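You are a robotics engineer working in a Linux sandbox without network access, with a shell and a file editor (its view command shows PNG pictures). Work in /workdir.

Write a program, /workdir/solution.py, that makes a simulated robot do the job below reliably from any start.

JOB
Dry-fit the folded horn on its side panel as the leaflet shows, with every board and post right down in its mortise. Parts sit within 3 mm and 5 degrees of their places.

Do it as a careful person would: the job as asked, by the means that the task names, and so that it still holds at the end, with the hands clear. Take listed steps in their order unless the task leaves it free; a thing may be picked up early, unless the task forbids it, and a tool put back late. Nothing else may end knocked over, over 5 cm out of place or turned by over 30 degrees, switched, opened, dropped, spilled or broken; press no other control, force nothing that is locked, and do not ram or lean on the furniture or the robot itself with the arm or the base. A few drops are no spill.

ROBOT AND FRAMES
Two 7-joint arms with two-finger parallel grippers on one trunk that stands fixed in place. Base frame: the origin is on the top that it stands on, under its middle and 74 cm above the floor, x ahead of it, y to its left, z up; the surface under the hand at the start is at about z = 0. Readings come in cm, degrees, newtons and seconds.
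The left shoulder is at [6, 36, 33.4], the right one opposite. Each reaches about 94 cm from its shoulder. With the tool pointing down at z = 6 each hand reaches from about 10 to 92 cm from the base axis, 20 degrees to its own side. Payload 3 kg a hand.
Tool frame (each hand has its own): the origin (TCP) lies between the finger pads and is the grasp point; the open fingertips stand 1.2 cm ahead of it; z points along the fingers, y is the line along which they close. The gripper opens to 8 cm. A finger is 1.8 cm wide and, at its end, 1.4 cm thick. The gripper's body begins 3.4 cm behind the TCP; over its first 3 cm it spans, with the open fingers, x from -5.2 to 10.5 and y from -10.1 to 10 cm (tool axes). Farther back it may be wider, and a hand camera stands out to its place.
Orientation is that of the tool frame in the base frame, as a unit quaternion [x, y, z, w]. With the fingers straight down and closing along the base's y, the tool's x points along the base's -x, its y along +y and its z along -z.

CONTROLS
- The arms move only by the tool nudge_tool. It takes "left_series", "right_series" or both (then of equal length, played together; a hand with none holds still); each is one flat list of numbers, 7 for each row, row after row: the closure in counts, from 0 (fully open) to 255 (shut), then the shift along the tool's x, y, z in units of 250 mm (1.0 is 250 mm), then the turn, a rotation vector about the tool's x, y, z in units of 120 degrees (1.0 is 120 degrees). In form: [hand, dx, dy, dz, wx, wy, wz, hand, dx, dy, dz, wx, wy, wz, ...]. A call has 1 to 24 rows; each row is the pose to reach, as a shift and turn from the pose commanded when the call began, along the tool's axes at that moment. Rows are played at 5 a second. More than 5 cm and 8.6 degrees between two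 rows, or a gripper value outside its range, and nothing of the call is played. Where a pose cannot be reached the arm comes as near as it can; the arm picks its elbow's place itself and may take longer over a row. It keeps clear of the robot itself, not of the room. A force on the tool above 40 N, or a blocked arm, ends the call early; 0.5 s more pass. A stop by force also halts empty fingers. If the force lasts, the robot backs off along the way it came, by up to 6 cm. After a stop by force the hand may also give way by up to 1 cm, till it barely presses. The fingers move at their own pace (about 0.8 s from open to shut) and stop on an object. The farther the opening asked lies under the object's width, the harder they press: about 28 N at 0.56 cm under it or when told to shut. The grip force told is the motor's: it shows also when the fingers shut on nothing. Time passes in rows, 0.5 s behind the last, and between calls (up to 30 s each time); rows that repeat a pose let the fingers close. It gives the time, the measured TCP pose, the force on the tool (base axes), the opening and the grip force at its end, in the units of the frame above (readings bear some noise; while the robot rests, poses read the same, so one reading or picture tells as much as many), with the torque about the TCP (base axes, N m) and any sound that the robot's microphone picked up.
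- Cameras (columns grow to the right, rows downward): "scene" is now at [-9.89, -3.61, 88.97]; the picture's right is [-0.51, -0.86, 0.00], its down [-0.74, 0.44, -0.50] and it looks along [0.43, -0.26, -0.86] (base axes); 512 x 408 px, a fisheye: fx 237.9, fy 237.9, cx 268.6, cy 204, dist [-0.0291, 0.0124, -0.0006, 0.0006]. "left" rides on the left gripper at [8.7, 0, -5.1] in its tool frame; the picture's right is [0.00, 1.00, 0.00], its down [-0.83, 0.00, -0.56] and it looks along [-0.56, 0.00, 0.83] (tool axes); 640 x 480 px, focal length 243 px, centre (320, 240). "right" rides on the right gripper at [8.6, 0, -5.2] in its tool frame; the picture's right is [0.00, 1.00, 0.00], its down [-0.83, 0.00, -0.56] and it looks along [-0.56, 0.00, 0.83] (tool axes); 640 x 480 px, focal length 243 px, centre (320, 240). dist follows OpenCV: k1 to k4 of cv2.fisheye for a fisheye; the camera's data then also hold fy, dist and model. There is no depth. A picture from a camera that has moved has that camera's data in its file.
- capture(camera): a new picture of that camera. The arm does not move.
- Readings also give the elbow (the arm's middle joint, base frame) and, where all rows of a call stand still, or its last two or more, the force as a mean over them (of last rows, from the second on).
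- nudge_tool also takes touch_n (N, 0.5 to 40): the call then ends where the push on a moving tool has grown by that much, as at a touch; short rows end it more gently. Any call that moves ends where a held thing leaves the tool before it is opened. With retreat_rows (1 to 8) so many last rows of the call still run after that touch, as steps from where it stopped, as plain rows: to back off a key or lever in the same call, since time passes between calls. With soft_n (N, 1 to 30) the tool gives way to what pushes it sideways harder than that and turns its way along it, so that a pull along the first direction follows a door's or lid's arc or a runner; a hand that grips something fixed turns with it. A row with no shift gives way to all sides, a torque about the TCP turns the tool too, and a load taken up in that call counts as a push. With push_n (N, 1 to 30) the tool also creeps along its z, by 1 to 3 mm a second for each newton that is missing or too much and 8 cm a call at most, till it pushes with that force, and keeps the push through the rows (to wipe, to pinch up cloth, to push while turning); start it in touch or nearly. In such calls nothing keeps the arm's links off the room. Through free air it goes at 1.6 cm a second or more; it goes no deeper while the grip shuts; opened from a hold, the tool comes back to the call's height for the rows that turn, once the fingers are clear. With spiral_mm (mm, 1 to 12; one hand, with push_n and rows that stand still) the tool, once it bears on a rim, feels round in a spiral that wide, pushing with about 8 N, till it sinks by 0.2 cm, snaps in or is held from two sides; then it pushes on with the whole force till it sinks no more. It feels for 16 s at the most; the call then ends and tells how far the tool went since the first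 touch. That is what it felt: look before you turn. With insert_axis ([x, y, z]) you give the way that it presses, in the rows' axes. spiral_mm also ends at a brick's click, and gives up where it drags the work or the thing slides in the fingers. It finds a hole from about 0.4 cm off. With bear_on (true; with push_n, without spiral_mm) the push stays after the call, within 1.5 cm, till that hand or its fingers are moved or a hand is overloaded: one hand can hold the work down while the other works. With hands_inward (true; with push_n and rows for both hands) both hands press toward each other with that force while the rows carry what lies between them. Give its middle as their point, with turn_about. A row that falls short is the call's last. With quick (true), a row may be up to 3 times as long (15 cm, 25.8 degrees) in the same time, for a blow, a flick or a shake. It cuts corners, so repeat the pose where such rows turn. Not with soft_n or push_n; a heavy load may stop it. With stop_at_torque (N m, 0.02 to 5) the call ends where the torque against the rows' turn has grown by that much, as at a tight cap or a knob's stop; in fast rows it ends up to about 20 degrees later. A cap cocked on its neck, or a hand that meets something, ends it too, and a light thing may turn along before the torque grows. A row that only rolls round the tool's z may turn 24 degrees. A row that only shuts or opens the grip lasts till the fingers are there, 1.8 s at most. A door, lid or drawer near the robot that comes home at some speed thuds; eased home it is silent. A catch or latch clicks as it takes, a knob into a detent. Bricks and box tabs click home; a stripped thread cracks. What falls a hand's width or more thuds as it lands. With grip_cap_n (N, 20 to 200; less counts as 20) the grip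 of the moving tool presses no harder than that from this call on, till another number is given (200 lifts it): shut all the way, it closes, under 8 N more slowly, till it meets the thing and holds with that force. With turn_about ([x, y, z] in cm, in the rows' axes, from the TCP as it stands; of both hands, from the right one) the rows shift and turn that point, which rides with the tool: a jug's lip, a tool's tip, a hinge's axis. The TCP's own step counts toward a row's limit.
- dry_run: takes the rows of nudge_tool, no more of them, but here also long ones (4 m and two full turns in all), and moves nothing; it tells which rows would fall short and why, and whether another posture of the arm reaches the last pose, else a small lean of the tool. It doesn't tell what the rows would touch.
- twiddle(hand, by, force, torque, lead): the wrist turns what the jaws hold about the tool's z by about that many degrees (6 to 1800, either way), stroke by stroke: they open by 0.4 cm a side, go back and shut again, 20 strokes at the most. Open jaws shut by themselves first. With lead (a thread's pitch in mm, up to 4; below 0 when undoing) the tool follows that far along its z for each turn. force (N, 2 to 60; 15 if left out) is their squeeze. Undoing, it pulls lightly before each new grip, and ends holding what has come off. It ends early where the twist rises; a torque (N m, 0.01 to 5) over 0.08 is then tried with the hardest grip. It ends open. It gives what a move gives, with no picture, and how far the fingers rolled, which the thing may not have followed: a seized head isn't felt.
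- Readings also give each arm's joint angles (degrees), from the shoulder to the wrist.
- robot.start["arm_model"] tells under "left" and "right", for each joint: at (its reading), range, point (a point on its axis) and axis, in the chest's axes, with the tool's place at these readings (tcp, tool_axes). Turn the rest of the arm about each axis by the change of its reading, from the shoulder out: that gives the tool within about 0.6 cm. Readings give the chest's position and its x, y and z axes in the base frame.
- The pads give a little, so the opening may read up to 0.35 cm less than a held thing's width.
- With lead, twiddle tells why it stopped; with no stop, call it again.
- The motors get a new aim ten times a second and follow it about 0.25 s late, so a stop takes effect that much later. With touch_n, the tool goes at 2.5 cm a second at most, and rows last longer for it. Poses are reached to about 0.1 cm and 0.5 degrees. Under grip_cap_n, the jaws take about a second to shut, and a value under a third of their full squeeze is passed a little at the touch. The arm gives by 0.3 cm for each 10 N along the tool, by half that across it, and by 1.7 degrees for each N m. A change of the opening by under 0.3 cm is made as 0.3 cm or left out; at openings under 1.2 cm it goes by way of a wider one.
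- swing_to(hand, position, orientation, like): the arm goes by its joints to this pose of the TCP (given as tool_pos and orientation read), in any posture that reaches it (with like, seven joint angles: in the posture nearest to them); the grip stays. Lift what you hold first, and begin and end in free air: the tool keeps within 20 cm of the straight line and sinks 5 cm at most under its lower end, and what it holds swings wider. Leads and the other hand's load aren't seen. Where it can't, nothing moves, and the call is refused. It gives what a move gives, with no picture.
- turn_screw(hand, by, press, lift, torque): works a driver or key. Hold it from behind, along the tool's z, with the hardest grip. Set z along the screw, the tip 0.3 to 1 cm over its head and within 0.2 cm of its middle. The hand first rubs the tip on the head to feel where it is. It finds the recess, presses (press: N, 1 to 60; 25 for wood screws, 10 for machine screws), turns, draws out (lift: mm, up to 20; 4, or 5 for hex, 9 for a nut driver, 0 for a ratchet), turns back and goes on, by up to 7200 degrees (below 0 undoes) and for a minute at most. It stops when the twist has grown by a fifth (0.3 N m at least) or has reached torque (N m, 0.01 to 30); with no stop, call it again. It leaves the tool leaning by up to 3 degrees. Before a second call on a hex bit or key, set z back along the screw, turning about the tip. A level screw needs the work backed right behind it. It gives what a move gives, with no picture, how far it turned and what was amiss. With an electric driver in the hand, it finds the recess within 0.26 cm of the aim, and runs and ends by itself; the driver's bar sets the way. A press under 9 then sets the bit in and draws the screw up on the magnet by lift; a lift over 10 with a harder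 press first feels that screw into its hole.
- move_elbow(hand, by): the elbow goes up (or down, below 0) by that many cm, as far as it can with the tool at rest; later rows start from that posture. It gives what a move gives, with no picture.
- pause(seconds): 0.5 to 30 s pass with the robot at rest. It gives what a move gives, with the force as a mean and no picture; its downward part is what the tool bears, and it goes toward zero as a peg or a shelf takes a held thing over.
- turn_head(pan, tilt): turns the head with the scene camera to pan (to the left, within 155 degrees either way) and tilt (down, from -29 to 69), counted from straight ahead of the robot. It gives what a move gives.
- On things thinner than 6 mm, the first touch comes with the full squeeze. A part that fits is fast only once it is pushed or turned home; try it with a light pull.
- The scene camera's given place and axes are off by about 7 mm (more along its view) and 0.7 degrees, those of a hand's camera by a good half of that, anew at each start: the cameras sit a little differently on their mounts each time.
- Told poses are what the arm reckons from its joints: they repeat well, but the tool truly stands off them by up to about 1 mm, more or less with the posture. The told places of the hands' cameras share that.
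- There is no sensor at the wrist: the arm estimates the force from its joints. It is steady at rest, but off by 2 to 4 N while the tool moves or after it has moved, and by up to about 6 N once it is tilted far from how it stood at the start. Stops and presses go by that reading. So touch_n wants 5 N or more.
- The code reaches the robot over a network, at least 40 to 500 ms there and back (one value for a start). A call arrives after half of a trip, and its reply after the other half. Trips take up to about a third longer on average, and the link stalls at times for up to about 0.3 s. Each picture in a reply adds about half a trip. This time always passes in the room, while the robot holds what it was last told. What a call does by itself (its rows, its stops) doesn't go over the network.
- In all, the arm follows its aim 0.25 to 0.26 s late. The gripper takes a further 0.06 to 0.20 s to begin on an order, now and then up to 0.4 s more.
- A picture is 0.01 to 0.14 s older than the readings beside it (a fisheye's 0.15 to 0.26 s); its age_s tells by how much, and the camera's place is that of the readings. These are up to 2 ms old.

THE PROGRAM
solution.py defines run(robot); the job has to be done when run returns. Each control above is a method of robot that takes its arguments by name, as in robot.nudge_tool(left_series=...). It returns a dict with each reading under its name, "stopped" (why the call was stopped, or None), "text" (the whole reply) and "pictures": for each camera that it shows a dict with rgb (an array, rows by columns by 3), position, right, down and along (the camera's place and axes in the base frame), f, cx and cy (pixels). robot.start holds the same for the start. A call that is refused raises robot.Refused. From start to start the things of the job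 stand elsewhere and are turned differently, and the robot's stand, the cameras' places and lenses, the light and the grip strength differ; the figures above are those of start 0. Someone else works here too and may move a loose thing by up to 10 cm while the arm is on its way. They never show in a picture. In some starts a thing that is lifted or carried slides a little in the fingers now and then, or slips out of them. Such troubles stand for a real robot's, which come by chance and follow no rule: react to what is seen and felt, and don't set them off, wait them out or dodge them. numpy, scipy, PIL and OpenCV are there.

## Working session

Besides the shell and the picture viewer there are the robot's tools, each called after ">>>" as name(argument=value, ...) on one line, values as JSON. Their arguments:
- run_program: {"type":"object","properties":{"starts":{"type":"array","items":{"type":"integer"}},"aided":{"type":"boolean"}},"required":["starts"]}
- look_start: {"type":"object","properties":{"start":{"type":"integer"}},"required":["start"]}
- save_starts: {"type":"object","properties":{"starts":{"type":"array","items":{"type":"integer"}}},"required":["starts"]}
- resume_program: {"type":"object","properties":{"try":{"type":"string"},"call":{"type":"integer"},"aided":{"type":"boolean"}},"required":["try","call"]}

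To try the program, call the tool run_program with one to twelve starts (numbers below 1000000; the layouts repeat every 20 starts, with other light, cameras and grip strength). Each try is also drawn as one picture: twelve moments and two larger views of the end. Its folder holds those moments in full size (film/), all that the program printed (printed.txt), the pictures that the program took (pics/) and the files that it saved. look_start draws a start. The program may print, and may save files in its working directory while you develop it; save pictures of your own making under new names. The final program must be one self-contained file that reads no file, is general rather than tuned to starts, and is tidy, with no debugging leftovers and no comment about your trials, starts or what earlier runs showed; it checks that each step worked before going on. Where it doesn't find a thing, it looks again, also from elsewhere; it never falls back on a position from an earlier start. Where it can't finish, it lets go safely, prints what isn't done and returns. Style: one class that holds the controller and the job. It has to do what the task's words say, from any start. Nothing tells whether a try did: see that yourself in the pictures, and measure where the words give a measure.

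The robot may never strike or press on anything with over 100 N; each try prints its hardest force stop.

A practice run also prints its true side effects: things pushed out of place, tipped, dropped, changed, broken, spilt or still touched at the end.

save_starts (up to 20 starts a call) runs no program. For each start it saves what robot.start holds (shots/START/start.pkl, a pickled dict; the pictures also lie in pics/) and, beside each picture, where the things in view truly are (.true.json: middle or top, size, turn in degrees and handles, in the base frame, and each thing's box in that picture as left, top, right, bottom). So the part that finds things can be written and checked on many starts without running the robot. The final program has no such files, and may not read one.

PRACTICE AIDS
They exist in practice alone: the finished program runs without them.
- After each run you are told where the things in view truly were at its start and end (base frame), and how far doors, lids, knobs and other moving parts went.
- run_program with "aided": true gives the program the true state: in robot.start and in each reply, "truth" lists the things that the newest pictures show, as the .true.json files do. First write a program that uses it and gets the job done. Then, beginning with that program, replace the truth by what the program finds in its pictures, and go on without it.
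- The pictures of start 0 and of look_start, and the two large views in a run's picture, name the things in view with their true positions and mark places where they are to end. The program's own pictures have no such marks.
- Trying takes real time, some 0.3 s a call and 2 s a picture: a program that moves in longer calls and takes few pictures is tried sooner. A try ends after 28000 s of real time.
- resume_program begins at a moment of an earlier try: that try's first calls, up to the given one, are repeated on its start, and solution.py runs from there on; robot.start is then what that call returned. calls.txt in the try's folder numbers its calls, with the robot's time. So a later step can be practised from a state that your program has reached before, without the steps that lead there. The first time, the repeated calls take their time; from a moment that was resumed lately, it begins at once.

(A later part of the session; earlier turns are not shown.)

```bash
cd /workdir/dev; sed -n 420,860p sol.py
```

```text
        return hidden

    def in_sight(self, view, camera, points, border=4):
        """Which points fall inside the picture and are not behind the gripper."""
        pixels = self.project(view, camera, points)
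        size = np.array(view.image.shape[1::-1])
        inside = ((pixels > border) & (pixels < size - 1 - border)).all(-1)
        mount, gap = inv(view.tool) @ view.camera, view.gap
        boxes = [((-2.4, -10.5, -12), (2.4, 10.5, -3.7))]
        for near, far, low, high in ((gap + 0.06, gap + 1.7, -1.2, 1.35), (gap + 0.5, gap + 3.3, -4.5, -0.3)):
            boxes += [((-1.15, near, low), (1.15, far, high)), ((-1.15, -far, low), (1.15, -near, high))]
        return inside & ~self.blocked(mount[:3, 3], apply(mount @ inv(camera), points), boxes)

    def flatten(self, view, plane, half, pitch):
        """The picture as it falls on a plane, `half` cm to each side at `pitch` cm a pixel, and where it is valid."""
        xs, ys = (np.arange(-reach, reach + pitch / 2, pitch) for reach in half)
        points = np.stack([*np.meshgrid(xs, ys), np.zeros((len(ys), len(xs)))], -1)
        camera = inv(plane) @ view.camera
        pixels = self.project(view, camera, points).astype(np.float32)
        image = cv2.remap(view.image, pixels, None, cv2.INTER_LINEAR, borderMode=cv2.BORDER_REPLICATE)
        return image, self.in_sight(view, camera, points)

    def trace(self, view, camera, edges, reach):
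        """Find the model's edges in the picture, up to `reach` pixels from where they are expected.

        A row of edges is a point, the edge's direction and, where known, the way from light to dark.
        """
        edges = edges[self.in_sight(view, camera, edges[:, :3])]
        points = edges[:, :3]
        if not len(points):
            return points, points[:, :2], points[:, :2], np.zeros(0, bool)
        pixels = self.project(view, camera, points)
        along = self.project(view, camera, points + 0.01 * edges[:, 3:6]) - pixels
        along /= np.maximum(norm(along, axis=1), 1e-9)[:, None]
        across = along[:, ::-1] * (1, -1)
        darkward = np.sign(((self.project(view, camera, points + 0.01 * edges[:, 6:]) - pixels) * across).sum(1))
        offsets = np.arange(-reach - 1, reach + 1.01, 0.5)
        samples = pixels[:, None] + across[:, None] * offsets[:, None]
        profile = sum(cv2.remap(view.image, (samples + side * along[:, None]).astype(np.float32), None,
                                cv2.INTER_CUBIC, borderMode=cv2.BORDER_REPLICATE) for side in (-1, 0, 1)) / 3
        slope = profile[:, 2:] - profile[:, :-2]
        score = np.where(darkward[:, None] == 0, norm(slope, axis=2) / np.sqrt(3), -darkward[:, None] * slope.mean(2))
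        index = np.arange(len(points))
        best = 1 + (score[:, 1:-1] * np.exp(-0.25 * (offsets[2:-2] / reach) ** 2)).argmax(1)
        before, peak, after = (score[index, best + k] for k in (-1, 0, 1))
        shift = offsets[best + 1] + 0.25 * np.clip((before - after) / np.minimum(before - 2 * peak + after, -1e-6), -1, 1)
        found = (peak >= before) & (peak >= after) & (peak > 1.5 + 0.02 * profile.mean((1, 2)))
        return points, pixels + across * shift[:, None], across, found

    def fit(self, views, cameras, model, spread, reaches, start=None, slack=0.8):
        """Adjust parameters till the model's edges lie on the pictures' edges.

        cameras(parameters) gives each view's camera in the model's frame, model(eye) the edges seen from
        there, and spread how far each parameter may plausibly be from zero. Returns the parameters and the
        share of the edges that was found within `slack` pixels of its place.
        """
        spread = np.array(spread, float)
        scaled = np.zeros(len(spread)) if start is None else start / spread

        def misses(scaled):
            return [((self.project(view, camera, points) - pixels) * across).sum(1)[found]
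                    for view, camera, (points, pixels, across, found) in zip(views, cameras(scaled * spread), traces)]

        def residuals(scaled):
            errors = np.concatenate(misses(scaled)) / softness
            return np.r_[np.sign(errors) * np.sqrt(np.log1p(errors ** 2)), scaled]

        for reach in reaches:
            softness = max(0.4, reach / 5)
            traces = [self.trace(view, camera, model(camera[:3, 3]), reach)
                      for view, camera in zip(views, cameras(scaled * spread))]
            scaled = least_squares(residuals, scaled, method="lm", max_nfev=15 * len(spread)).x
        expected = sum(len(trace[0]) for trace in traces)
        return scaled * spread, (np.abs(np.concatenate(misses(scaled))) < slack).sum() / max(expected, 40)

    @staticmethod
    def line(a, b, spacing, darkward=(0, 0, 0), inset=0.15):
        a, b = np.array(a, float), np.array(b, float)
        length = norm(b - a)
        shares = np.linspace(inset / length, 1 - inset / length, max(3, int(length / spacing)))
        return np.c_[a + shares[:, None] * (b - a), np.tile(np.r_[(b - a) / length, darkward], (len(shares), 1))]

    @staticmethod
    def circle(x, y, z, radius, count, darkward=0):
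        angles = np.arange(count) * 2 * np.pi / count
        outward = np.c_[np.cos(angles), np.sin(angles), 0 * angles]
        return np.c_[(x, y, z) + radius * outward, np.cross((0, 0, 1), outward), darkward * outward]

    # ---------------------------------------------------------------- the panel

    @staticmethod
    def mortise_corners(name, place, slack=0.025):
        half = LENGTHS[name] / 2 - SHOULDER + slack, THICKNESS / 2 + slack, 0
        return apply(frame(*place[:2], 0, place[2]), SQUARE * half)

    def panel_edges(self, eye):
        """Where each mortise's lit chamfer meets its wall, the foot of that wall, and the panel's outline."""
        rims = []
        for name, place in STEPS:
            if name == "post":
                rims.append(self.circle(*place[:2], 0, PIN_RADIUS + 0.02, 12, -1))
                continue
            corners = self.mortise_corners(name, place, 0.02)
            for a, b in zip(corners, np.roll(corners, -1, 0)):
                rims.append(self.line(a, b, 0.4, np.cross((0, 0, 1), (b - a) / norm(b - a)), 0.25))
        rims = np.vstack(rims)
        rims[:, 2] = -0.08
        sight = eye - rims[:, :3]
        facing = (sight * rims[:, 6:]).sum(1) / sight[:, 2]
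        feet = rims[(facing > 0.012 * eye[2] + 0.15) & (facing < 1.0)]
        feet[:, 2], feet[:, 6:] = -0.58, -feet[:, 6:]
        corners = SQUARE * PANEL_SIZE / 2
        outline = [self.line(a, b, 0.5, inset=3.5) for a, b in zip(corners, np.roll(corners, -1, 0))
                   if np.cross(b - a, eye - a)[2] > 0]
        return np.vstack([rims[facing > -0.6], feet] + outline)

    def match_panel(self, view, guess, reach, turns, lifts=(0.0,), pitch=0.25):
        """The pose near the guess at which the panel best fits the picture's red patch and dark lines, and how well."""
        half = int(20 / pitch)

        def drawing(outlines, turn):
            canvas = np.zeros((2 * half + 1, 2 * half + 1), np.uint8)
            for corners in outlines:
                pixels = apply(frame(yaw=turn), corners)[:, :2] / pitch + half
                cv2.fillConvexPoly(canvas, np.round(pixels * 16).astype(np.int32), 255, cv2.LINE_AA, 4)
            return cv2.GaussianBlur(canvas.astype(np.float32), (0, 0), 0.25 / pitch)

        mortises = [self.mortise_corners(name, place) for name, place in STEPS if name != "post"]
        patterns = {turn: (drawing(mortises, turn), drawing([SQUARE * PANEL_SIZE / 2], turn)) for turn in turns}
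        best = -1.0, guess
        for lift in lifts:
            plane = guess @ frame(z=lift)
            image, valid = self.flatten(view, plane, (reach + half * pitch,) * 2, pitch)
            image = np.log(image + 8)
            size = 2 * int(1.0 / pitch) + 1
            dark = cv2.morphologyEx(image.mean(2), cv2.MORPH_BLACKHAT, np.ones((size, size), np.uint8))
            dark = np.clip(dark, 0, 0.4) * valid
            dark -= cv2.GaussianBlur(dark, (0, 0), 1.5 / pitch)
            red = image[..., 0] - image[..., 1]
            red = np.clip(red - np.median(red[valid]), -0.03, 0.2) * valid
            grain = np.random.default_rng(0).normal(0, 0.01, dark.shape)
            for turn, pair in patterns.items():
                scores = sum(cv2.matchTemplate(np.float32(cue + grain), pattern, cv2.TM_CCOEFF_NORMED)
                             for cue, pattern in zip((dark, red), pair))
                _, score, _, (column, row) = cv2.minMaxLoc(scores)
                if score > best[0]:
                    best = score, plane @ frame(column * pitch - reach, row * pitch - reach, 0, turn)
        return best

    def find_panel(self):
        """A rough pose of the panel, from high above the bench."""
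        bench = frame(40.0, 0.0, PANEL_SIZE[2])
        for hand, ahead, yaw in (("right", 0, 20), ("left", 0, -60), ("right", 8, 20), ("left", 8, -60), ("right", 4, 0)):
            self.engage(hand)
            side = self.arms[hand].shoulder
            self.travel(hand, frame(side[0] + 37 + ahead, side[1], 44, yaw, 15) @ DOWN)
            view = self.look(hand)
            score, panel = self.match_panel(view, bench, 48, range(0, 360, 4), pitch=0.4)
            if score > 0.8:
                return self.match_panel(view, panel, 2, np.arange(-3, 3.1, 1.0))[1]
        raise Unfinished("the side panel was not found")

    def viewpoint(self, hand, x, y, z, yaw, tilt):
        """The reachable tool pose nearest to this one over the panel, or None."""
        pose = self.panel[hand] @ frame(x, y, z, yaw, tilt) @ DOWN
        radius, azimuth = self.polar(hand, pose[:3, 3])
        outward = frame(yaw=azimuth)[:3, 0] * (1 if radius < 50 else -1)
        for shift, back in itertools.product(range(12), (0, 3, 6)):
            shifted = frame(*outward * shift - self.panel[hand][:3, 0] * back) @ pose
            if self.reachable(hand, shifted):
                return shifted
        return None

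    def calibrate(self, hand, rough):
        """Find how this hand's camera sits on its mount, and where this arm has to go to meet the panel."""
        self.engage(hand)
        self.panel[hand] = rough
        self.opening[hand] = FULL_OPENING
        ahead = self.polar(hand, rough[:3, 3])[1] - numbers(rough)[3]
        views, cameras = [], []
        for turn, tilt, forward, aside, z in ((0, 0, -3, -5, 18), (0, 25, 4, 5, 16), (-75, 5, -3, 0, 18), (-35, 20, 3, -4, 17),
                                              (75, 5, -3, 0, 18), (35, 20, 3, 4, 17), (0, 10, 0, 0, 20), (50, 0, -4, 0, 21)):
            if len(views) >= 5:
                break
            x, y, _ = apply(frame(yaw=ahead + turn), (forward, aside, 0))
            pose = self.viewpoint(hand, x, y, z, ahead + turn, tilt)
            if pose is not None and self.travel(hand, pose):
                view = self.look(hand)
                camera = self.camera_over_panel(view, rough)
                if camera is not None:
                    views.append(view)
                    cameras.append(camera)
        if len(views) < 3 or not self.solve_mount(hand, views, cameras):
            raise Unfinished(f"the {hand} camera did not get a good look at the mortises")

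    def camera_over_panel(self, view, rough):
        """The camera's pose in the panel's frame, from one close picture."""
        _, panel = self.match_panel(view, rough, 4, (-1.5, 0.0, 1.5), np.arange(-2.5, 2.6, 0.5), 0.2)
        camera = inv(panel) @ view.camera
        change, share = self.fit([view], lambda p: [frame(*p) @ camera], self.panel_edges, (0.5,) * 3 + (1,) * 3, (6, 4, 2))
        return frame(*change) @ camera if share > 0.5 else None

    def solve_mount(self, hand, views, cameras):
        rough = self.panel[hand]

        def predicted(p):
            return [inv(rough @ frame(*p[6:])) @ view.camera @ frame(*p[:6]) for view in views]

        def mismatch(p):
            return np.concatenate([twist(inv(a) @ b) * (1, 1, 1, 0.3, 0.3, 0.3) for a, b in zip(predicted(p), cameras)])

        start = least_squares(mismatch, np.zeros(10), loss="soft_l1", f_scale=0.1).x
        p, share = self.fit(views, predicted, self.panel_edges, (1.0,) * 10, (3, 2), start)
        self.mount[hand], self.panel[hand] = self.mount[hand] @ frame(*p[:6]), rough @ frame(*p[6:])
        self.note("calibration", hand, p[:6], numbers(self.panel[hand]), share, len(views))
        return share > 0.5

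    def note(self, *items):
        pass

    # ---------------------------------------------------------------- the parts

    @staticmethod
    def solids(name, margin):
        """Boxes that fill a part, grown by the margin."""
        if name == "post":
            body, tenon = np.full(2, POST_RADIUS * 0.72), np.full(2, PIN_RADIUS * 0.72)
        else:
            body = np.array([LENGTHS[name], THICKNESS]) / 2
            tenon = body - (SHOULDER, 0)
        return [(np.r_[-half, low] - margin, np.r_[half, HEIGHT - low] + margin) for half, low in ((body, TENON), (tenon, 0))]

    @staticmethod
    def outline(name, y):
        """The corners of a board's face."""
        end, step = LENGTHS[name] / 2, LENGTHS[name] / 2 - SHOULDER
        half = [(step, 0), (step, TENON), (end, TENON), (end, HEIGHT - TENON), (step, HEIGHT - TENON), (step, HEIGHT)]
        return np.array([(x, y, z) for x, z in half] + [(-x, y, z) for x, z in half[::-1]])

    def part_edges(self, name, eye, others=(), fallen=False):
        """A part's edges that show from the eye; others holds (name, pose in this part's frame) of what may hide them."""
        shoulder = HEIGHT - TENON
        if name == "post":
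            bearing = np.arctan2(eye[1], eye[0]) + np.array([-1, 1]) * np.arccos(min(1, POST_RADIUS / norm(eye[:2])))
            flanks = (POST_RADIUS - SHADED_FLANK * fallen) * np.c_[np.cos(bearing), np.sin(bearing)]
            edges = [self.line((*flank, TENON), (*flank, shoulder), 0.2 - 0.1 * fallen) for flank in flanks if norm(eye[:2]) > 2 * POST_RADIUS]
            for z, radius, count, way in ((HEIGHT - 0.03, PIN_RADIUS, 24, 1), (shoulder - 0.02, POST_RADIUS, 48, 1),
                                          (TENON, POST_RADIUS, 48, -1), (0.03, PIN_RADIUS, 24, -1))[:3 + fallen]:
                ring = self.circle(0, 0, z, radius, count)
                edges.append(ring[(ring[:, :2] @ eye[:2] > radius ** 2) | (way * (eye[2] - z) > 0)])
        else:
            end, side, edges = LENGTHS[name] / 2, THICKNESS / 2, []
            step = end - SHOULDER
            for y in (-side, side):
                edges.append(self.line((-step, y, HEIGHT - 0.04), (step, y, HEIGHT - 0.04), 0.25))
            for way in (-1, 1):
                edges += [self.line((way * step, y, shoulder - 0.04), (way * end, y, shoulder - 0.04), 0.25) for y in (-side, side)]
                edges += [self.line((way * x, -side, z), (way * x, side, z), 0.06) for x, z in ((step, HEIGHT - 0.02), (end, shoulder - 0.02))]
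                edges += [self.line((way * end, y, TENON), (way * end, y, shoulder), 0.4) for y in (-side, side)
                          if (way * eye[0] > end) != (eye[1] / y > 1)]
            if fallen and abs(eye[1]) > 2:
                face = self.outline(name, np.sign(eye[1]) * side)
                edges = edges * bool(eye[2] - HEIGHT > 0.5 * abs(eye[1]))
                edges += [self.line(a, b, 0.25) for a, b in zip(face, np.roll(face, -1, 0))]
        edges = np.vstack(edges)
        hidden = self.blocked(eye, edges[:, :3], self.solids(name, -0.06))
        for other, pose in others:
            hidden |= self.blocked(apply(inv(pose), eye), apply(inv(pose), edges[:, :3]), self.solids(other, 0.1))
        return edges[~hidden]

    def neighbours(self, part, pose):
        """The names of the other parts near this pose, with their poses in its frame."""
        return [(other.name, inv(pose) @ other.pose) for other in self.parts
                if other is not part and norm(other.pose[:2, 3] - pose[:2, 3]) < 25]

    def out_of_sight(self, view, points, but):
        """Which points (panel frame) a view does not show, for its frame, the gripper or the other parts."""
        hidden = ~self.in_sight(view, view.eye, points)
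        for part in self.parts:
            if part is not but:
                hidden |= self.blocked(apply(inv(part.pose), view.eye[:3, 3]), apply(inv(part.pose), points), self.solids(part.name, 0.3))
        return hidden

    def locate(self, part, views, spread, reaches=(5, 3, 2)):
        """A part's pose by its edges in these views, and the share of them that was found."""
        others, fallen = self.neighbours(part, part.pose), bool(lean(part.pose) > 6)
        if part.name == "post" and len(spread) == 6:
            spread = *spread[:3], 0.01, spread[5], spread[5]

        def cameras(p):
            return [inv(turned(part.pose, *p)) @ view.eye for view in views]

        change, share = self.fit(views, cameras, lambda eye: self.part_edges(part.name, eye, others, fallen), spread, reaches,
                                 slack=1.6 if fallen and part.name == "post" else 0.8)
        return turned(part.pose, *change), share

    @staticmethod
    def prepare(view):
        """Add maps to a view: how strongly an edge of each of eight directions runs by each pixel, and which wood it may show."""
        image = np.log(view.image + 20)
        slopes = (cv2.Sobel(image, -1, 1, 0) + 1j * cv2.Sobel(image, -1, 0, 1)) / 8
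        slope = np.take_along_axis(slopes, np.abs(slopes).argmax(2)[..., None], 2)[..., 0]
        strength = np.abs(slope) ** 2 / (np.abs(slope) ** 2 + 0.015 ** 2)
        maps = [strength * (np.cos(2 * (np.angle(slope * 1j) - k * np.pi / 8)) > 0.75) for k in range(8)]
        view.edges = np.array([cv2.GaussianBlur(np.float32(one), (0, 0), 1.3) for one in maps])
        tints = -np.diff(image, axis=2)
        red, yellow = np.moveaxis(tints - np.median(tints, (0, 1)), 2, 0)
        view.beech, view.plywood = np.minimum(red, yellow) > 0.08, np.abs(yellow - red - 0.075) < 0.045
        return view

    @staticmethod
    def pixel_index(view, pixels):
        columns, rows = np.moveaxis(np.clip(np.round(pixels), 0, np.array(view.image.shape[1::-1]) - 1).astype(int), -1, 0)
        return rows, columns

    def support(self, view, starts, ends):
        """The mean edge strength along each of these lines (panel frame)."""
        a, b = (self.project(view, view.eye, points) for points in (starts, ends))
        kinds = np.round(np.arctan2(*np.moveaxis(b - a, -1, 0)[::-1]) * 8 / np.pi).astype(int) % 8
        pixels = a[..., None, :] + (b - a)[..., None, :] * np.linspace(0.05, 0.95, 9)[:, None]
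        return view.edges[(kinds[..., None], *self.pixel_index(view, pixels))].mean(-1)

    def coloured(self, views, name, points):
        """The share of the views in which each of these points (panel frame) has the colour of this part."""
        return np.mean([(view.beech if name == "post" else view.plywood)[self.pixel_index(view, self.project(view, view.eye, points))]
                        for view in views], 0)

    def straight_edges(self, views):
        """Straight edges over the bench that the views agree on and no known part explains: a frame along each, its length and its eye."""
        heights = np.array([(z, z + rise) for z in np.arange(-1.0, 11.0, 0.25) for rise in np.arange(-7, 7.1, 0.25) if -1.1 < z + rise < 14])
        for view in views:
            eye, gray = view.eye[:3, 3], np.uint8(np.clip(view.image[..., :2].mean(2), 0, 255))
            for pixels in cv2.createLineSegmentDetector(quant=1.0).detect(gray)[0].reshape(-1, 2, 2):
                rays = np.c_[(pixels - view.centre) / view.f, (1, 1)] @ view.eye[:3, :3].T
                if norm(pixels[0] - pixels[1]) < 20 or (rays[:, 2] > -0.65 * norm(rays, axis=1)).any():
                    continue
                ends = eye + rays * ((heights - eye[2]) / rays[:, 2])[..., None]
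                scores = np.mean([self.support(other, ends[:, 0], ends[:, 1]) for other in views if other is not view], 0)
                scores -= 0.015 * np.abs(heights[:, 0] - heights[:, 1])
                a, b = ends[scores.argmax()]
                known = any(self.touches(a[None], part, 0.4) and self.touches(b[None], part, 0.4) for part in self.parts)
                if scores.max() > 0.25 and not known and self.in_sight(view, view.eye, np.array([a, b])).any():
                    x, y, z = b - a
                    yield frame(*(a + b) / 2, *np.degrees([np.arctan2(y, x), -np.arctan2(z, np.hypot(x, y))])), norm(b - a), eye

    def board_guesses(self, views, name, edge, length):
        """Poses of a board that has this edge on its tenon, and how well the outline of its face fits the pictures at each."""
        spare = (LENGTHS[name] - 2 * SHOULDER - length) / 2
        if not -SHOULDER - 0.5 < spare < 0.3 * LENGTHS[name]:
            return [], []
        poses = np.vstack([edge @ ROLLS @ frame(shift, way * THICKNESS / 2, -HEIGHT) for shift in (-spare, 0, spare) for way in (-1, 1)])
        corners = self.outline(name, 0)
        poses = poses[(poses[:, 2, :3] @ corners.T).min(1) + poses[:, 2, 3] > -PANEL_SIZE[2] - 0.5]
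        inside = (0.6 * corners + 0.4 * MIDDLE[:3, 3]) @ poses[:, :3, :3].swapaxes(1, 2) + poses[:, None, :3, 3]
        poses = poses[self.coloured(views, name, inside).mean(1) > 0.35]
        return poses, self.outline_scores(views, name, poses)

    def tipped_guesses(self, views, part):
        """The poses that best fit the pictures if a board has tipped about its foot, each with its score."""
        poses = np.array([part.pose @ frame(0, -side * THICKNESS / 2, TENON + lift, roll=side * roll) @ frame(0, side * THICKNESS / 2, -TENON)
                          for side, roll, lift in itertools.product((-1, 1), np.arange(4, 92, 2), (0, 0.3))])
        scores = self.outline_scores(views, part.name, poses)
        return [(scores[best] + 0.2, part.name, poses[best]) for best in np.argsort(scores)[-4:] if scores[best] > 0.25]

    def outline_scores(self, views, name, poses):
        corners = self.outline(name, 0)
        sides = norm(corners - np.roll(corners, -1, 0), axis=1)
        weights, scores = np.sqrt(sides) * (sides > 1), 0
        for view in views:
            near = np.sign((poses[:, :3, 1] * (view.eye[:3, 3] - poses[:, :3, 3])).sum(1))[:, None]
            face = corners @ poses[:, :3, :3].swapaxes(1, 2) + (poses[:, :3, 3] + near * THICKNESS / 2 * poses[:, :3, 1])[:, None]
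            scores += self.support(view, face, np.roll(face, -1, 1)) @ weights / weights.sum() / len(views)
        return scores

    def post_guesses(self, views, edge, length, eye):
        """Poses of a post that has this edge for a flank, and how well the colour fits at each."""
        spare = (HEIGHT - 2 * TENON - length) / 2
        aside = np.cross(edge[:3, 0], eye - edge[:3, 3])
        poses = [raised(edge @ frame(shift, pitch=90) @ inv(MIDDLE), way * POST_RADIUS / norm(aside), aside)
                 for shift in (-spare, 0, spare) for way in (-1, 1) if spare > -1]
        return poses, [self.coloured(views, "post", apply(pose, self.bulk("post", 0.8))).mean() for pose in poses]

    def rack_guesses(self, views):
        """Parts that may stand under the bright bars and orange spots which all views show at the height of the racks' tops."""
        middle, half, pitch = np.mean([view.eye[:2, 3] for view in views], 0), np.array([30.0, 18.0]), 0.12
        plane = frame(*middle, RACK_FLOOR + HEIGHT - 0.4)
        bars, spots = [], []
        for view in views:
            image, valid = self.flatten(view, view.camera @ inv(view.eye) @ plane, half, pitch)
            image = np.log(image + 8)
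            bar = cv2.morphologyEx(image[..., :2].mean(2), cv2.MORPH_TOPHAT, cv2.getStructuringElement(cv2.MORPH_ELLIPSE, (15, 15)))
            spot = image[..., 0] - image[..., 2]
            bars.append(np.where(valid, bar, np.inf))
            spots.append(np.where(valid, spot - np.median(spot[valid]), np.inf))
        for cues, threshold in ((bars, 0.1), (spots, 0.22)):
            mask = (np.min(cues, 0) > threshold) & (np.isfinite(cues).sum(0) > 1)
            mask = cv2.morphologyEx(mask.astype(np.uint8), cv2.MORPH_OPEN, np.ones((3, 3), np.uint8))
            for contour in cv2.findContours(mask, cv2.RETR_EXTERNAL, cv2.CHAIN_APPROX_NONE)[0]:
                points = contour[:, 0] * pitch - half + middle
                axes = np.linalg.svd(points - points.mean(0), full_matrices=False)[2]
                low, high = (points @ axes.T).min(0), (points @ axes.T).max(0)
                length, width = high - low
                pose = frame(*(low + high) / 2 @ axes, RACK_FLOOR, np.degrees(np.arctan2(axes[0, 1], axes[0, 0])))
                if cues is spots and length < 3.5 and width > 1.2:
                    yield "post", pose
                for name, full in LENGTHS.items():
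                    if cues is bars and name != "post" and width < 1.6 and -1.0 < full - length < 4.5:
                        yield from ((name, pose @ frame(share * (full - length))) for share in (0, -0.5, 0.5))

    def guesses(self, views):
        """Possible poses of the missing parts in views of one area, each with a score."""
        found = [(1.0, name, pose) for name, pose in self.rack_guesses(views)]
        for edge, length, eye in self.straight_edges(views):
            for name in self.missing():
                poses, scores = self.post_guesses(views, edge, length, eye) if name == "post" else self.board_guesses(views, name, edge, length)
                if len(poses) and max(scores) > 0.38:
                    found.append((max(scores), name, poses[np.argmax(scores)]))
        return found

    def has_room(self, part):
        points = apply(part.pose, self.bulk(part.name, 0.5))
        sunk = points[:, 2] < np.minimum(self.ground(points), 0) - 0.45
        return self.intrusion(points) < 4 and sunk.mean() < 0.15 and not self.hits(points, -0.1, part)

    def missing(self):
        return Counter(name for name, _ in STEPS) - Counter(part.name for part in self.parts)

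    def look_around(self, hand, x, y, stations):
        self.engage(hand)
        self.opening[hand] = FULL_OPENING
        poses = [self.viewpoint(hand, x + forward, y + aside, z, 0, tilt) for forward, aside, z, tilt in stations]
        return [self.prepare(self.look(hand)) for pose in poses if pose is not None and self.travel(hand, pose)]

    def take_stock(self, stations, x):
        """Find where every part is now: first where it was, then anywhere over the racks and the panel."""
        first, second = sorted(HANDS, key=self.parked.get)
        areas = [self.look_around(hand, x, np.sign(self.arms[hand].shoulder[1]) * y, stations)
                 for hand, y in ((first, 29), (first, 0), (second, 29))]
        self.find_parts([views for views in areas if len(views) > 1])

    @staticmethod
```

```bash
cd /workdir/dev; sed -n 860,1280p sol.py
```

```text
    @staticmethod
    def nearest_views(part, areas, count=4):
        middle = (part.pose @ MIDDLE)[:2, 3]
        return sorted(itertools.chain(*areas), key=lambda view: norm(view.eye[:2, 3] - middle))[:count]

    def find_parts(self, areas):
        """Keep the parts that the views show unmoved, and search the views for the others."""
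        guesses, stayed = [], []
        for part in self.parts:
            views = self.nearest_views(part, areas)
            pose, share = self.locate(part, views, (0.2, 0.2, 0.15, 0.7, 0.5, 1.5))
            moved = numbers(inv(part.pose) @ pose @ frame(z=HEIGHT))[:4] - (0, 0, HEIGHT, 0)
            self.note("check", part.name, moved, share)
            if share > 0.5 and not part.stray and (np.abs(moved) < (0.45, 0.4, 0.3, 3)).all():
                stayed.append(part)
            else:
                guesses.append((2.0, part.name, pose))
                if part.name != "post" and lean(part.pose) < 4.5:
                    guesses += self.tipped_guesses(views, part)
                self.last_feet[part.name] = part.pose[:2, 3]
        self.parts = stayed
        for views in areas if self.missing() else ():
            guesses += self.guesses(views)
        guesses = [Part(name, pose) for _, name, pose in sorted(guesses, key=lambda guess: -guess[0])]
        shares = {}
        for enough in (0.78, 0.78, 0.7, 0.62, 0.52):
            guesses = [guess for guess in guesses if guess.name in self.missing() and self.has_room(guess)]
            shares = {guess: share for guess, share in shares.items() if guess in guesses and share > 0.3}
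            fresh = []
            for guess in guesses:
                rivals = [other for other in fresh if other.name == guess.name]
                if (guess not in shares and len(rivals) < 2 + 2 * self.missing()[guess.name]
                        and all(norm(((guess.pose - other.pose) @ MIDDLE)[:3, 3]) > 0.5 for other in rivals)):
                    fresh.append(guess)
            for guess in fresh + list(shares):
                guess.pose, shares[guess] = self.locate(guess, self.nearest_views(guess, areas), (0.5, 0.5, 0.5, 3, 1.5, 4), (4, 3, 2))
            for guess in sorted(shares, key=shares.get, reverse=True):
                if shares[guess] > enough and guess.name in self.missing() and self.has_room(guess):
                    self.note("found", guess.name, numbers(guess.pose @ MIDDLE), shares[guess])
                    guess.doubtful = shares[guess] < 0.72
                    self.parts.append(self.settle(guess, self.nearest_views(guess, areas, 8)))
            guesses = [guess for guess in guesses if shares.get(guess, 1.0) > 0.3 and guess not in self.parts]

    def settle(self, part, views):
        """Turn a found part's frame the right way up, and tell whether it stands in its mortise, stands in a rack or has strayed.

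        A part that has toppled points away from where its foot last was.
        """
        away = (part.pose @ MIDDLE)[:2, 3] - self.last_feet.get(part.name, 0.0)
        if (part.pose[2, 2] if lean(part.pose) < 60 else away @ part.pose[:2, 2]) < 0:
            part.pose = turned(part.pose, 0, 0, 0, 0, 0, 180)
        if part.name == "post":
            x, y, z = part.pose[:3, 2]
            bearing, angle = np.degrees([np.arctan2(x, -y), np.arctan2(np.hypot(x, y), z)])
            part.pose = frame(*(part.pose @ MIDDLE)[:3, 3], bearing, 0, angle) @ inv(MIDDLE)
        if part.pose[2, 1] < 0:
            part.pose = turned(part.pose, 0, 0, 0, 180)
        if part.name == "baffle":
            self.find_opening(part, views)
        if lean(part.pose) < 4.5:
            x, y, z, yaw = numbers(part.pose @ frame(z=HEIGHT))[:4]
            part.pose = frame(x, y, z - HEIGHT, yaw * (part.name != "post"))
            for step, flip in itertools.product(self.open_steps(), self.flips(part)):
                seat = self.seat_pose(step) @ frame(yaw=flip)
                *shift, turn = np.abs(numbers(inv(seat) @ part.pose)[:4])
                if STEPS[step][0] == part.name and np.less(shift, (0.45, 0.45, 0.3)).all() and (turn < 3 or part.name == "post"):
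                    part.pose, part.seat, part.stray = seat, step, False
                    break
            if abs(y) > PANEL_SIZE[1] / 2 + 5 and self.ground(part.pose[:3, 3]) > part.pose[2, 3] + 0.27:
                part.pose, part.stray = at_height(part.pose, RACK_FLOOR), False
                if all(norm((slot.pose - part.pose)[:2, 3]) > 3 or slot.name != part.name for slot in self.slots):
                    self.slots.append(Part(part.name, part.pose))
        return part

    def inspect(self, part, hand, turn):
        """Look at a standing part from above, with both its ends in the picture; again from elsewhere if that shows too little."""
        for tilts, aside in (((25, 20, 15, 10, 0), 0.0), ((15, 25, 0), 3.0), ((15, 25, 0), -3.0)):
            tools = (aloft(self.panel[hand] @ part.pose @ frame(0, aside, 9) @ self.grasp_pose(turn, offset, tilt))
                     for offset in (0, 2, -2, 4, -4) for tilt in tilts)
            tool = next((tool for tool in tools if self.reachable(hand, tool)), None)
            if tool is not None and self.travel(hand, tool):
                pose, share = self.locate(part, [self.look(hand)], (0.3, 0.3, 0.05, 1.0))
                self.note("inspect", part.name, hand, numbers(inv(part.pose) @ pose), share)
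                if share > (0.4 if part.name == "post" else 0.5):
                    return pose
        raise Astray

    def find_opening(self, part, views):
        """See at which end of the baffle the rim of its opening shows, if one of the views tells."""
        ring, clearest = self.circle(0, 0, 0, BAFFLE_HOLE[1], 32)[:, :3], 0.22
        for view in views:
            sight = (inv(part.pose @ MIDDLE) @ view.eye)[:3, 3]
            rims = np.array([apply(part.pose @ frame(end * BAFFLE_HOLE[0], np.sign(sight[1]) * THICKNESS / 2, HEIGHT / 2, roll=90), ring)
                             for end in (1, -1)])
            shown = ~self.out_of_sight(view, rims, part)
            if abs(sight[1]) > 0.4 * norm(sight) and shown.sum(1).min() >= 9:
                ahead, behind = (self.support(view, rims, np.roll(rims, -1, 1)) * shown).sum(1) / shown.sum(1)
                self.note("opening", shown.sum(1), ahead, behind)
                if max(ahead, behind) > 0.42 and abs(ahead - behind) > clearest:
                    part.opening, clearest = int(np.sign(ahead - behind)), abs(ahead - behind)

    def face_baffle(self, part):
        """Look at the standing baffle's faces till its opening has been seen."""
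        hand = min(HANDS, key=lambda hand: self.polar(hand, (self.panel[hand] @ part.pose)[:3, 3])[0])
        x, y, _, yaw = numbers(part.pose)[:4]
        inward = np.sign(-part.pose[:2, 1] @ (x, y))
        for side, (turn, distance, z) in itertools.product((inward, -inward), ((90, 5, 17), (60, 5, 17), (120, 5, 17), (30, 7, 18), (150, 7, 18))):
            pose = None if part.opening else self.viewpoint(hand, *apply(part.pose, (0, side * distance, 0))[:2], z, yaw - side * turn, 0)
            if pose is not None:
                self.engage(hand)
                self.opening[hand] = FULL_OPENING
                if self.travel(hand, pose):
                    self.find_opening(part, [self.prepare(self.look(hand))])

    def in_hand(self, part, hand, view, expected, spread, last=(0, 0), drops=()):
        """How a carried part has shifted and swung from where it is expected in the tool's frame, and the share of its edges found.

        last is the drop and the swing seen before, and drops are others to try.
        """
        others = self.neighbours(part, inv(self.panel[hand]) @ view.tool @ expected)

        def cameras(p):
            return [inv(view.tool @ self.slid(expected, *p)) @ view.camera]

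        def match(drop):
            camera = cameras((0, 0, drop, 0, last[1]))[0]
            edges = self.part_edges(part.name, camera[:3, 3])
            points, pixels, _, found = self.trace(view, camera, edges[edges[:, 2] > HEIGHT - TENON - 0.1], 4)
            misses = norm(pixels - self.project(view, camera, points), axis=1)
            return (found * np.exp(-misses / 3)).sum() / max(len(points), 25)

        fits = [self.fit([view], cameras, lambda eye: self.part_edges(part.name, eye, others), spread, (5, 3, 2),
                         np.array([0, 0, drop, 0, last[1]])) for drop in [last[0]] + sorted(drops, key=match)[-3:]]
        change, share = max(fits, key=lambda fit: fit[1] + 0.08 * (abs(fit[0][2] - last[0]) < 0.3) - (fit[0][2] > 0.4))
        self.note("in hand", change, share)
        return change, share

    @staticmethod
    def slid(pose, *change):
        """A part's pose in the tool after a change about the fingers: y is their closing line and z the part's height."""
        pinch = frame(*numbers(inv(pose) @ DOWN)[:4])
        return pose @ pinch @ frame(*change) @ inv(pinch)

    # ---------------------------------------------------------------- planning

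    @staticmethod
    def grasp_pose(turn, offset=0.0, tilt=0.0, depth=0.0):
        """The tool in a part's frame: `offset` from the middle toward the camera's side, which `tilt` raises."""
        return frame(z=HEIGHT - depth, yaw=turn) @ frame(-offset, pitch=tilt) @ DOWN

    @staticmethod
    def grips(name):
        """The turns and the offsets with which a part can be gripped by its top."""
        if name == "post":
            return range(0, 360, 30), [0]
        return (0, 180), [offset for offset in np.arange(-4, 4.1, 0.5) if abs(offset) <= LENGTHS[name] / 2 - SHOULDER + 0.25]

    @staticmethod
    @functools.cache
    def bulk(name, trim=0.0):
        """Points spread through a part, up to `trim` from its ends, its top and its foot."""
        half = max(LENGTHS[name] / 2 - trim, 0.3)
        return np.array(list(itertools.product(np.linspace(-half, half, 2 + int(half / 0.45)), (-0.3, 0.3),
                                               np.linspace(trim, HEIGHT - trim, 9))))

    @staticmethod
    def girth(name):
        return 2 * POST_RADIUS if name == "post" else THICKNESS

    @staticmethod
    def ground(points):
        """The height of the bench, or of what is fixed to it, under each point (panel frame)."""
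        return np.max([np.where((np.abs(points[..., :2] - middle) < half).all(-1), top, -PANEL_SIZE[2])
                       for middle, half, top in PLATFORMS], 0)

    def touches(self, points, part, margin):
        """Whether any of the points (panel frame) comes within the margin of a part."""
        local = apply(inv(part.pose), points)
        if part.name == "post":
            local[:, 0], local[:, 1] = norm(local[:, :2], axis=1) * 0.72, 0
        return any(((local > low) & (local < high)).all(1).any() for low, high in self.solids(part.name, margin))

    def hits(self, points, margin, but):
        return any(self.touches(points, part, margin) for part in self.parts if part is not but)

    def free_above(self, part, pose):
        """Whether the part can be lifted straight up from this pose, or lowered into it."""
        points, margin = apply(pose, self.bulk(part.name, 0.45)), 0.2 if lean(pose) > 50 else -0.03
        return not self.hits(np.vstack([points + (0, 0, lift) for lift in np.arange(0.6, 10, 1.1)]), margin, part)

    @staticmethod
    def fingers(opening):
        return FINGERS + np.sign(FINGERS) * (0, opening / 2, 0)

    def gripper_fits(self, part, tool, opening, short=0.0):
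        """Whether the gripper at this pose (panel frame) keeps off everything else; its fingers may stop `short` of their depth."""
        body, fingers = apply(tool, BODY), apply(tool @ frame(z=-short), self.fingers(opening))
        body = body[body[:, 2] < max(apply(other.pose, self.bulk(other.name))[:, 2].max() for other in self.parts) + 1]
        return not (self.hits(fingers, 0.06, part) or self.hits(body, 0.3, part)
                    or (fingers[:, 2] < self.ground(fingers)).any() or (body[:, 2] < self.ground(body) + 0.8).any())

    def room_to_open(self, part, pose, grasp):
        """The widest opening with which the gripper takes or leaves a part at this pose without touching anything."""
        if self.touches(apply(part.pose @ grasp, UNDERSIDE), part, 0.3):
            return None
        openings = (self.girth(part.name) + 2 * gap for gap in FINGER_GAPS)
        return next((opening for opening in openings if self.gripper_fits(part, pose @ grasp, opening)), None)

    def can_carry(self, hand, start, goal, load):
        """Whether the arm gets from start to goal with a load (points in the tool's frame), clear of both arms and the wall."""
        path = self.route(hand, aloft(start), aloft(goal), load)
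        swept = np.vstack([apply(pose, load) for pose in path])
        return (all(norm(swept[:, :2] - arm.shoulder, axis=1).min() > 12 for arm in self.arms.values())
                and self.intrusion(apply(inv(self.panel[hand]), swept)) < 1 and all(self.reachable(hand, pose) for pose in path[::4]))

    def plans(self, part, source, target, hands=HANDS, allowed=lambda grasp: True):
        """Ways to carry a part from source to target (panel frame), the most comfortable first."""
        name, ends = part.name, (source, target)
        if not all(self.free_above(part, pose) for pose in ends):
            return
        turns, offsets = self.grips(name)
        flips = turns if name == "post" or self.in_rack(target) else self.flips(part)

        @functools.cache
        def strain(hand, end, turn, offset, tilt):
            tool = self.panel[hand] @ ends[end] @ self.grasp_pose(turn, offset, tilt)
            radius = self.polar(hand, tool[:3, 3])[0]
            if not 27.5 - 0.25 * tilt < radius < 81:
                return np.inf
            sight = np.linspace((inv(self.panel[hand]) @ tool @ self.mount[hand])[:3, 3] - (0, 0, 2.7), ends[end][:3, 3] + (0, 0, TENON), 30)
            blind = name == "post" and self.hits(sight, 0.5, part)
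            return abs(self.wrist_roll(hand, tool)) / 150 + max(0, radius - 72) / 4 + 3 * blind

        @functools.cache
        def within_reach(hand, end, *how):
            tool = self.panel[hand] @ ends[end] @ self.grasp_pose(*how, 2.2)
            return self.reachable(hand, tool) and self.reachable(hand, aloft(tool))

        @functools.cache
        def opening(end, *how):
            grasp = self.grasp_pose(*how)
            return (end or allowed(grasp)) and self.room_to_open(part, ends[end], grasp)

        options = []
        for hand, turn, flip, offset, tilt in itertools.product(hands, turns, flips, offsets, (0, 10, 15, 20, 25)):
            ways = (0, turn, offset, tilt), (1, (turn + flip) % 360, offset, tilt)
            swing = abs((numbers(inv(source) @ target)[3] + flip + 180) % 360 - 180)
            cost = (sum(strain(hand, *way) for way in ways) + tilt / 6 + abs(offset) * (0.4 + LENGTHS[name] / 25)
                    + swing / 60 + 0.5 * self.parked[hand])
            if cost < np.inf:
                options += [(cost + 4 * (GRIP_DEPTHS[0] - depth), hand, flip, depth, ways) for depth in GRIP_DEPTHS]
        for cost, hand, flip, depth, ways in sorted(options):
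            if not all(within_reach(hand, *way) and opening(*way, depth) for way in ways):
                continue
            grasp, seat = self.grasp_pose(*ways[0][1:], depth), target @ frame(yaw=flip)
            if self.can_carry(hand, *(self.panel[hand] @ pose @ grasp for pose in (source, seat)), apply(inv(grasp), self.corners(name))):
                yield SimpleNamespace(hand=hand, grasp=grasp, turn=ways[0][1], depth=depth, seat=seat, cost=cost,
                                      openings=[opening(*way, depth) for way in ways],
                                      how=(ways[0][1], flip, *ways[0][2:], depth))

    @staticmethod
    def corners(name):
        half = max(LENGTHS[name] / 2, POST_RADIUS)
        return np.array([(x, 0, z) for x in np.linspace(-half, half, 5) for z in (0, HEIGHT)])

    @staticmethod
    def seat_pose(step):
        x, y, turn = STEPS[step][1]
        return frame(x, y, -TENON, turn)

    @staticmethod
    def in_rack(pose):
        return pose[2, 3] < (RACK_FLOOR - TENON) / 2

    @staticmethod
    def flips(part):
        """The turns with which a part may go into its mortise."""
        return {1: (0,), -1: (180,), 0: ()}[part.opening] if part.name == "baffle" else (0, 180)

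    def open_steps(self):
        return [step for step in range(len(STEPS)) if all(part.seat != step for part in self.parts)]

    def slots_for(self, name):
        """The racks' slots that are large enough for a part, the snuggest first."""
        return [slot.pose for slot in sorted(self.slots, key=lambda slot: LENGTHS[slot.name])
                if (slot.name == "post") == (name == "post") and LENGTHS[slot.name] >= LENGTHS[name]]

    def itinerary(self, step):
        """The part to take from a rack for this step and the moves that get it to its mortise, or None."""
        name, target = STEPS[step][0], self.seat_pose(step)
        waiting = [part for part in self.parts if part.name == name and part.seat is None and not part.stray]
        twins = [self.seat_pose(other) for other in self.open_steps() if other != step and STEPS[other][0] == name]
        choices = []
        for part in waiting:
            plan = next(self.plans(part, part.pose, target), None)
            if plan:
                rest = [next(self.plans(twin, twin.pose, seat), None)
                        for twin, seat in zip([twin for twin in waiting if twin is not part], twins)]
                choices.append((plan.cost + sum(other.cost if other else 20 for other in rest), part, [plan]))
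        for part, slot in itertools.product([] if choices else waiting, self.slots_for(name)):
            for first in itertools.islice(self.plans(part, part.pose, slot), 4):
                second = next(self.plans(part, first.seat, target), None)
                if second:
                    choices.append((first.cost + second.cost, part, [first, second]))
        return min(choices, key=lambda choice: choice[0])[1:] if choices else None

    # ---------------------------------------------------------------- handling

    def close_in(self, part, plan):
        """Slide the fingers over a part's top and shut them; tell whether they have it."""
        hand, pose = plan.hand, self.panel[plan.hand] @ part.pose
        tool, up = pose @ plan.grasp, pose[:3, 2]
        if (self.move(hand, [raised(tool, plan.depth + back, up) for back in (7, 4, 2)])
                and self.move(hand, [raised(tool, plan.depth, up)], step=0.5, touch_n=10)):
            self.grip(hand, plan.openings[0])
            if self.move(hand, [tool], step=0.5, touch_n=12):
                self.grip(hand, 0.0)
                if self.holds(hand, self.girth(part.name)):
                    return True
        self.withdraw(hand, plan.openings[0], up)
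        return False

    def take_up(self, part, plan):
        """Note how the part sits in the shut fingers; for one from a rack, the rack's floor tells more than the picture."""
        hand, view = plan.hand, self.look(plan.hand)
        felt = inv(plan.grasp) if part.stray else inv(view.tool) @ self.panel[hand] @ part.pose
        spread, trust = ((0.1, 0.2, 0.4, 1.0, 2.0), (0, 1, 1, 1, 1)) if part.stray else ((0.05, 0.1, 0.1, 0.5, 0.3), (0, 1, 0, 1, 0))
        change, _ = self.in_hand(part, hand, view, felt, spread)
        felt, seen = self.slid(felt, *change * trust * (1, 1, 1, part.name != "post", 1)), self.slid(felt, *change)
        self.load = SimpleNamespace(part=part, hand=hand, felt=felt, seen=seen, pose=felt, drop=0.0, swing=0.0)

    def take(self, part, plan):
        """Grip a standing part."""
        self.engage(plan.hand)
        self.opening[plan.hand] = self.girth(part.name) + 2 * FINGER_GAPS[0]
        part.pose = at_height(self.inspect(part, plan.hand, plan.turn), part.pose[2, 3])
        if not self.close_in(part, plan):
            raise Astray
        self.take_up(part, plan)

    def held_pose(self):
        return inv(self.panel[self.load.hand]) @ self.tool(self.load.hand) @ self.load.pose

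    def check_load(self):
        """See that the part is still in the fingers, and follow it where it has slid or swung."""
        load = self.load
        part, held = load.part, self.held_pose()
        if self.width(load.hand) < self.girth(part.name) / 2:
            part.pose, self.load = held, None
            raise Astray
        view = load.view = self.look(load.hand)
        (_, _, drop, _, swing), share = self.in_hand(part, load.hand, view, load.seen, (0.04, 0.03, 2.0, 0.2, 3.0),
                                                     (load.drop, load.swing), np.arange(-3.6, 0.1, 0.15))
        if part.name == "post" and self.out_of_sight(view, apply(held, [(0, 0, 1)]), part).any():
            swing = load.swing
        if share > 0.25:
            load.drop, load.swing = drop * (max(abs(drop), -load.drop) > 0.15), swing * (abs(swing) > 0.9)
            load.pose = self.slid(load.felt, 0, 0, load.drop, 0, load.swing)
        return swing * np.sign(load.pose[1, 1])

    def sight_mortise(self, seat):
        """Where the hand has to take its load to meet this mortise, by the panel's edges in the last picture."""
        view, part, held, spot = self.load.view, self.load.part, inv(self.held_pose()), frame(*seat[:2, 3])

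        def bare_edges(eye):
            edges = self.panel_edges(eye)
            points = edges[:, :3] + (0, 0, 0.1)
            covered = self.blocked(apply(held, eye), apply(held, points), self.solids(part.name, 0.3))
            return edges[~covered & ~self.out_of_sight(view, points, part)]

        def shift(p):
            return spot @ frame(*p) @ inv(spot)

        change, share = self.fit([view], lambda p: [inv(shift(p)) @ view.eye], bare_edges, (0.15, 0.15, 0.03, 0.1), (3, 2))
        self.note("mortise", change, share)
        return frame(*change[:2]) @ seat if share > 0.6 and not self.in_rack(seat) else seat

    def side_step(self, part, seat):
        """A shift that keeps the part off its neighbours on the way down to its seat."""
        points = apply(seat, self.bulk(part.name, 0.15))
        shifts = (0, 0, 0), (-0.7, 0, 0), (0.7, 0, 0), (0, 0.7, 0), (0, -0.7, 0)
        return next((shift for shift in shifts if not self.hits(points + shift, 0.55, part)), shifts[0])

    def fly(self, goal, foot):
        """Lift the held part over everything else, carry it to the goal and lower it till its foot is near the panel."""
        load = self.load
        hand, outline = load.hand, apply(load.pose, self.corners(load.part.name))
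        if not self.move(hand, [raised(self.aim[hand], 4.5)], step=0.6, rest=0):
            return False
        height = self.panel[hand][2, 3] + HEIGHT - TENON + SLIDE_ROOM + goal[2, 3] - foot
        over_start, over_goal = at_height(self.aim[hand], max(height, self.aim[hand][2, 3])), at_height(goal, height)
        rows = (self.rows(self.aim[hand], [over_start], 4.8) + [over_start]
                + self.rows(over_start, self.route(hand, over_start, over_goal, outline), 4.8, 8.3) + [over_goal]
                + self.rows(over_goal, [raised(goal, TENON + SLIDE_ROOM - 0.4)], 4.8))
        return self.cruise(hand, rows + rows[-1:])

    def bring(self, seat):
        """Take the held part to its seat, till its foot is just above the rim; returns the seat as it was seen from there."""
        load = self.load
        hand, panel = load.hand, self.panel[load.hand]
        aside = frame(*panel[:3, :3] @ self.side_step(load.part, seat))
        for _ in range(3):
            arrived = self.fly(aside @ panel @ seat @ inv(load.pose), (panel @ seat)[2, 3])
            self.check_load()
            if arrived:
                break
        else:
            raise Unfinished(f"the way of the {load.part.name} is blocked")
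        seat = self.sight_mortise(seat)
        for _ in range(3):
            tool = panel @ seat @ inv(load.pose)
            arrived = self.move(hand, [raised(aside @ tool, TENON + 0.9), raised(tool, TENON + 0.4)], step=0.5, touch_n=12)
            self.check_load()
            if arrived:
                break
        return seat

    def insert(self, seat):
        """Feel the tenon into its slot and press it home; returns how high its foot came to stand, or None."""
        load = self.load
        hand, way, in_rack = load.hand, 1, self.in_rack(seat)
```

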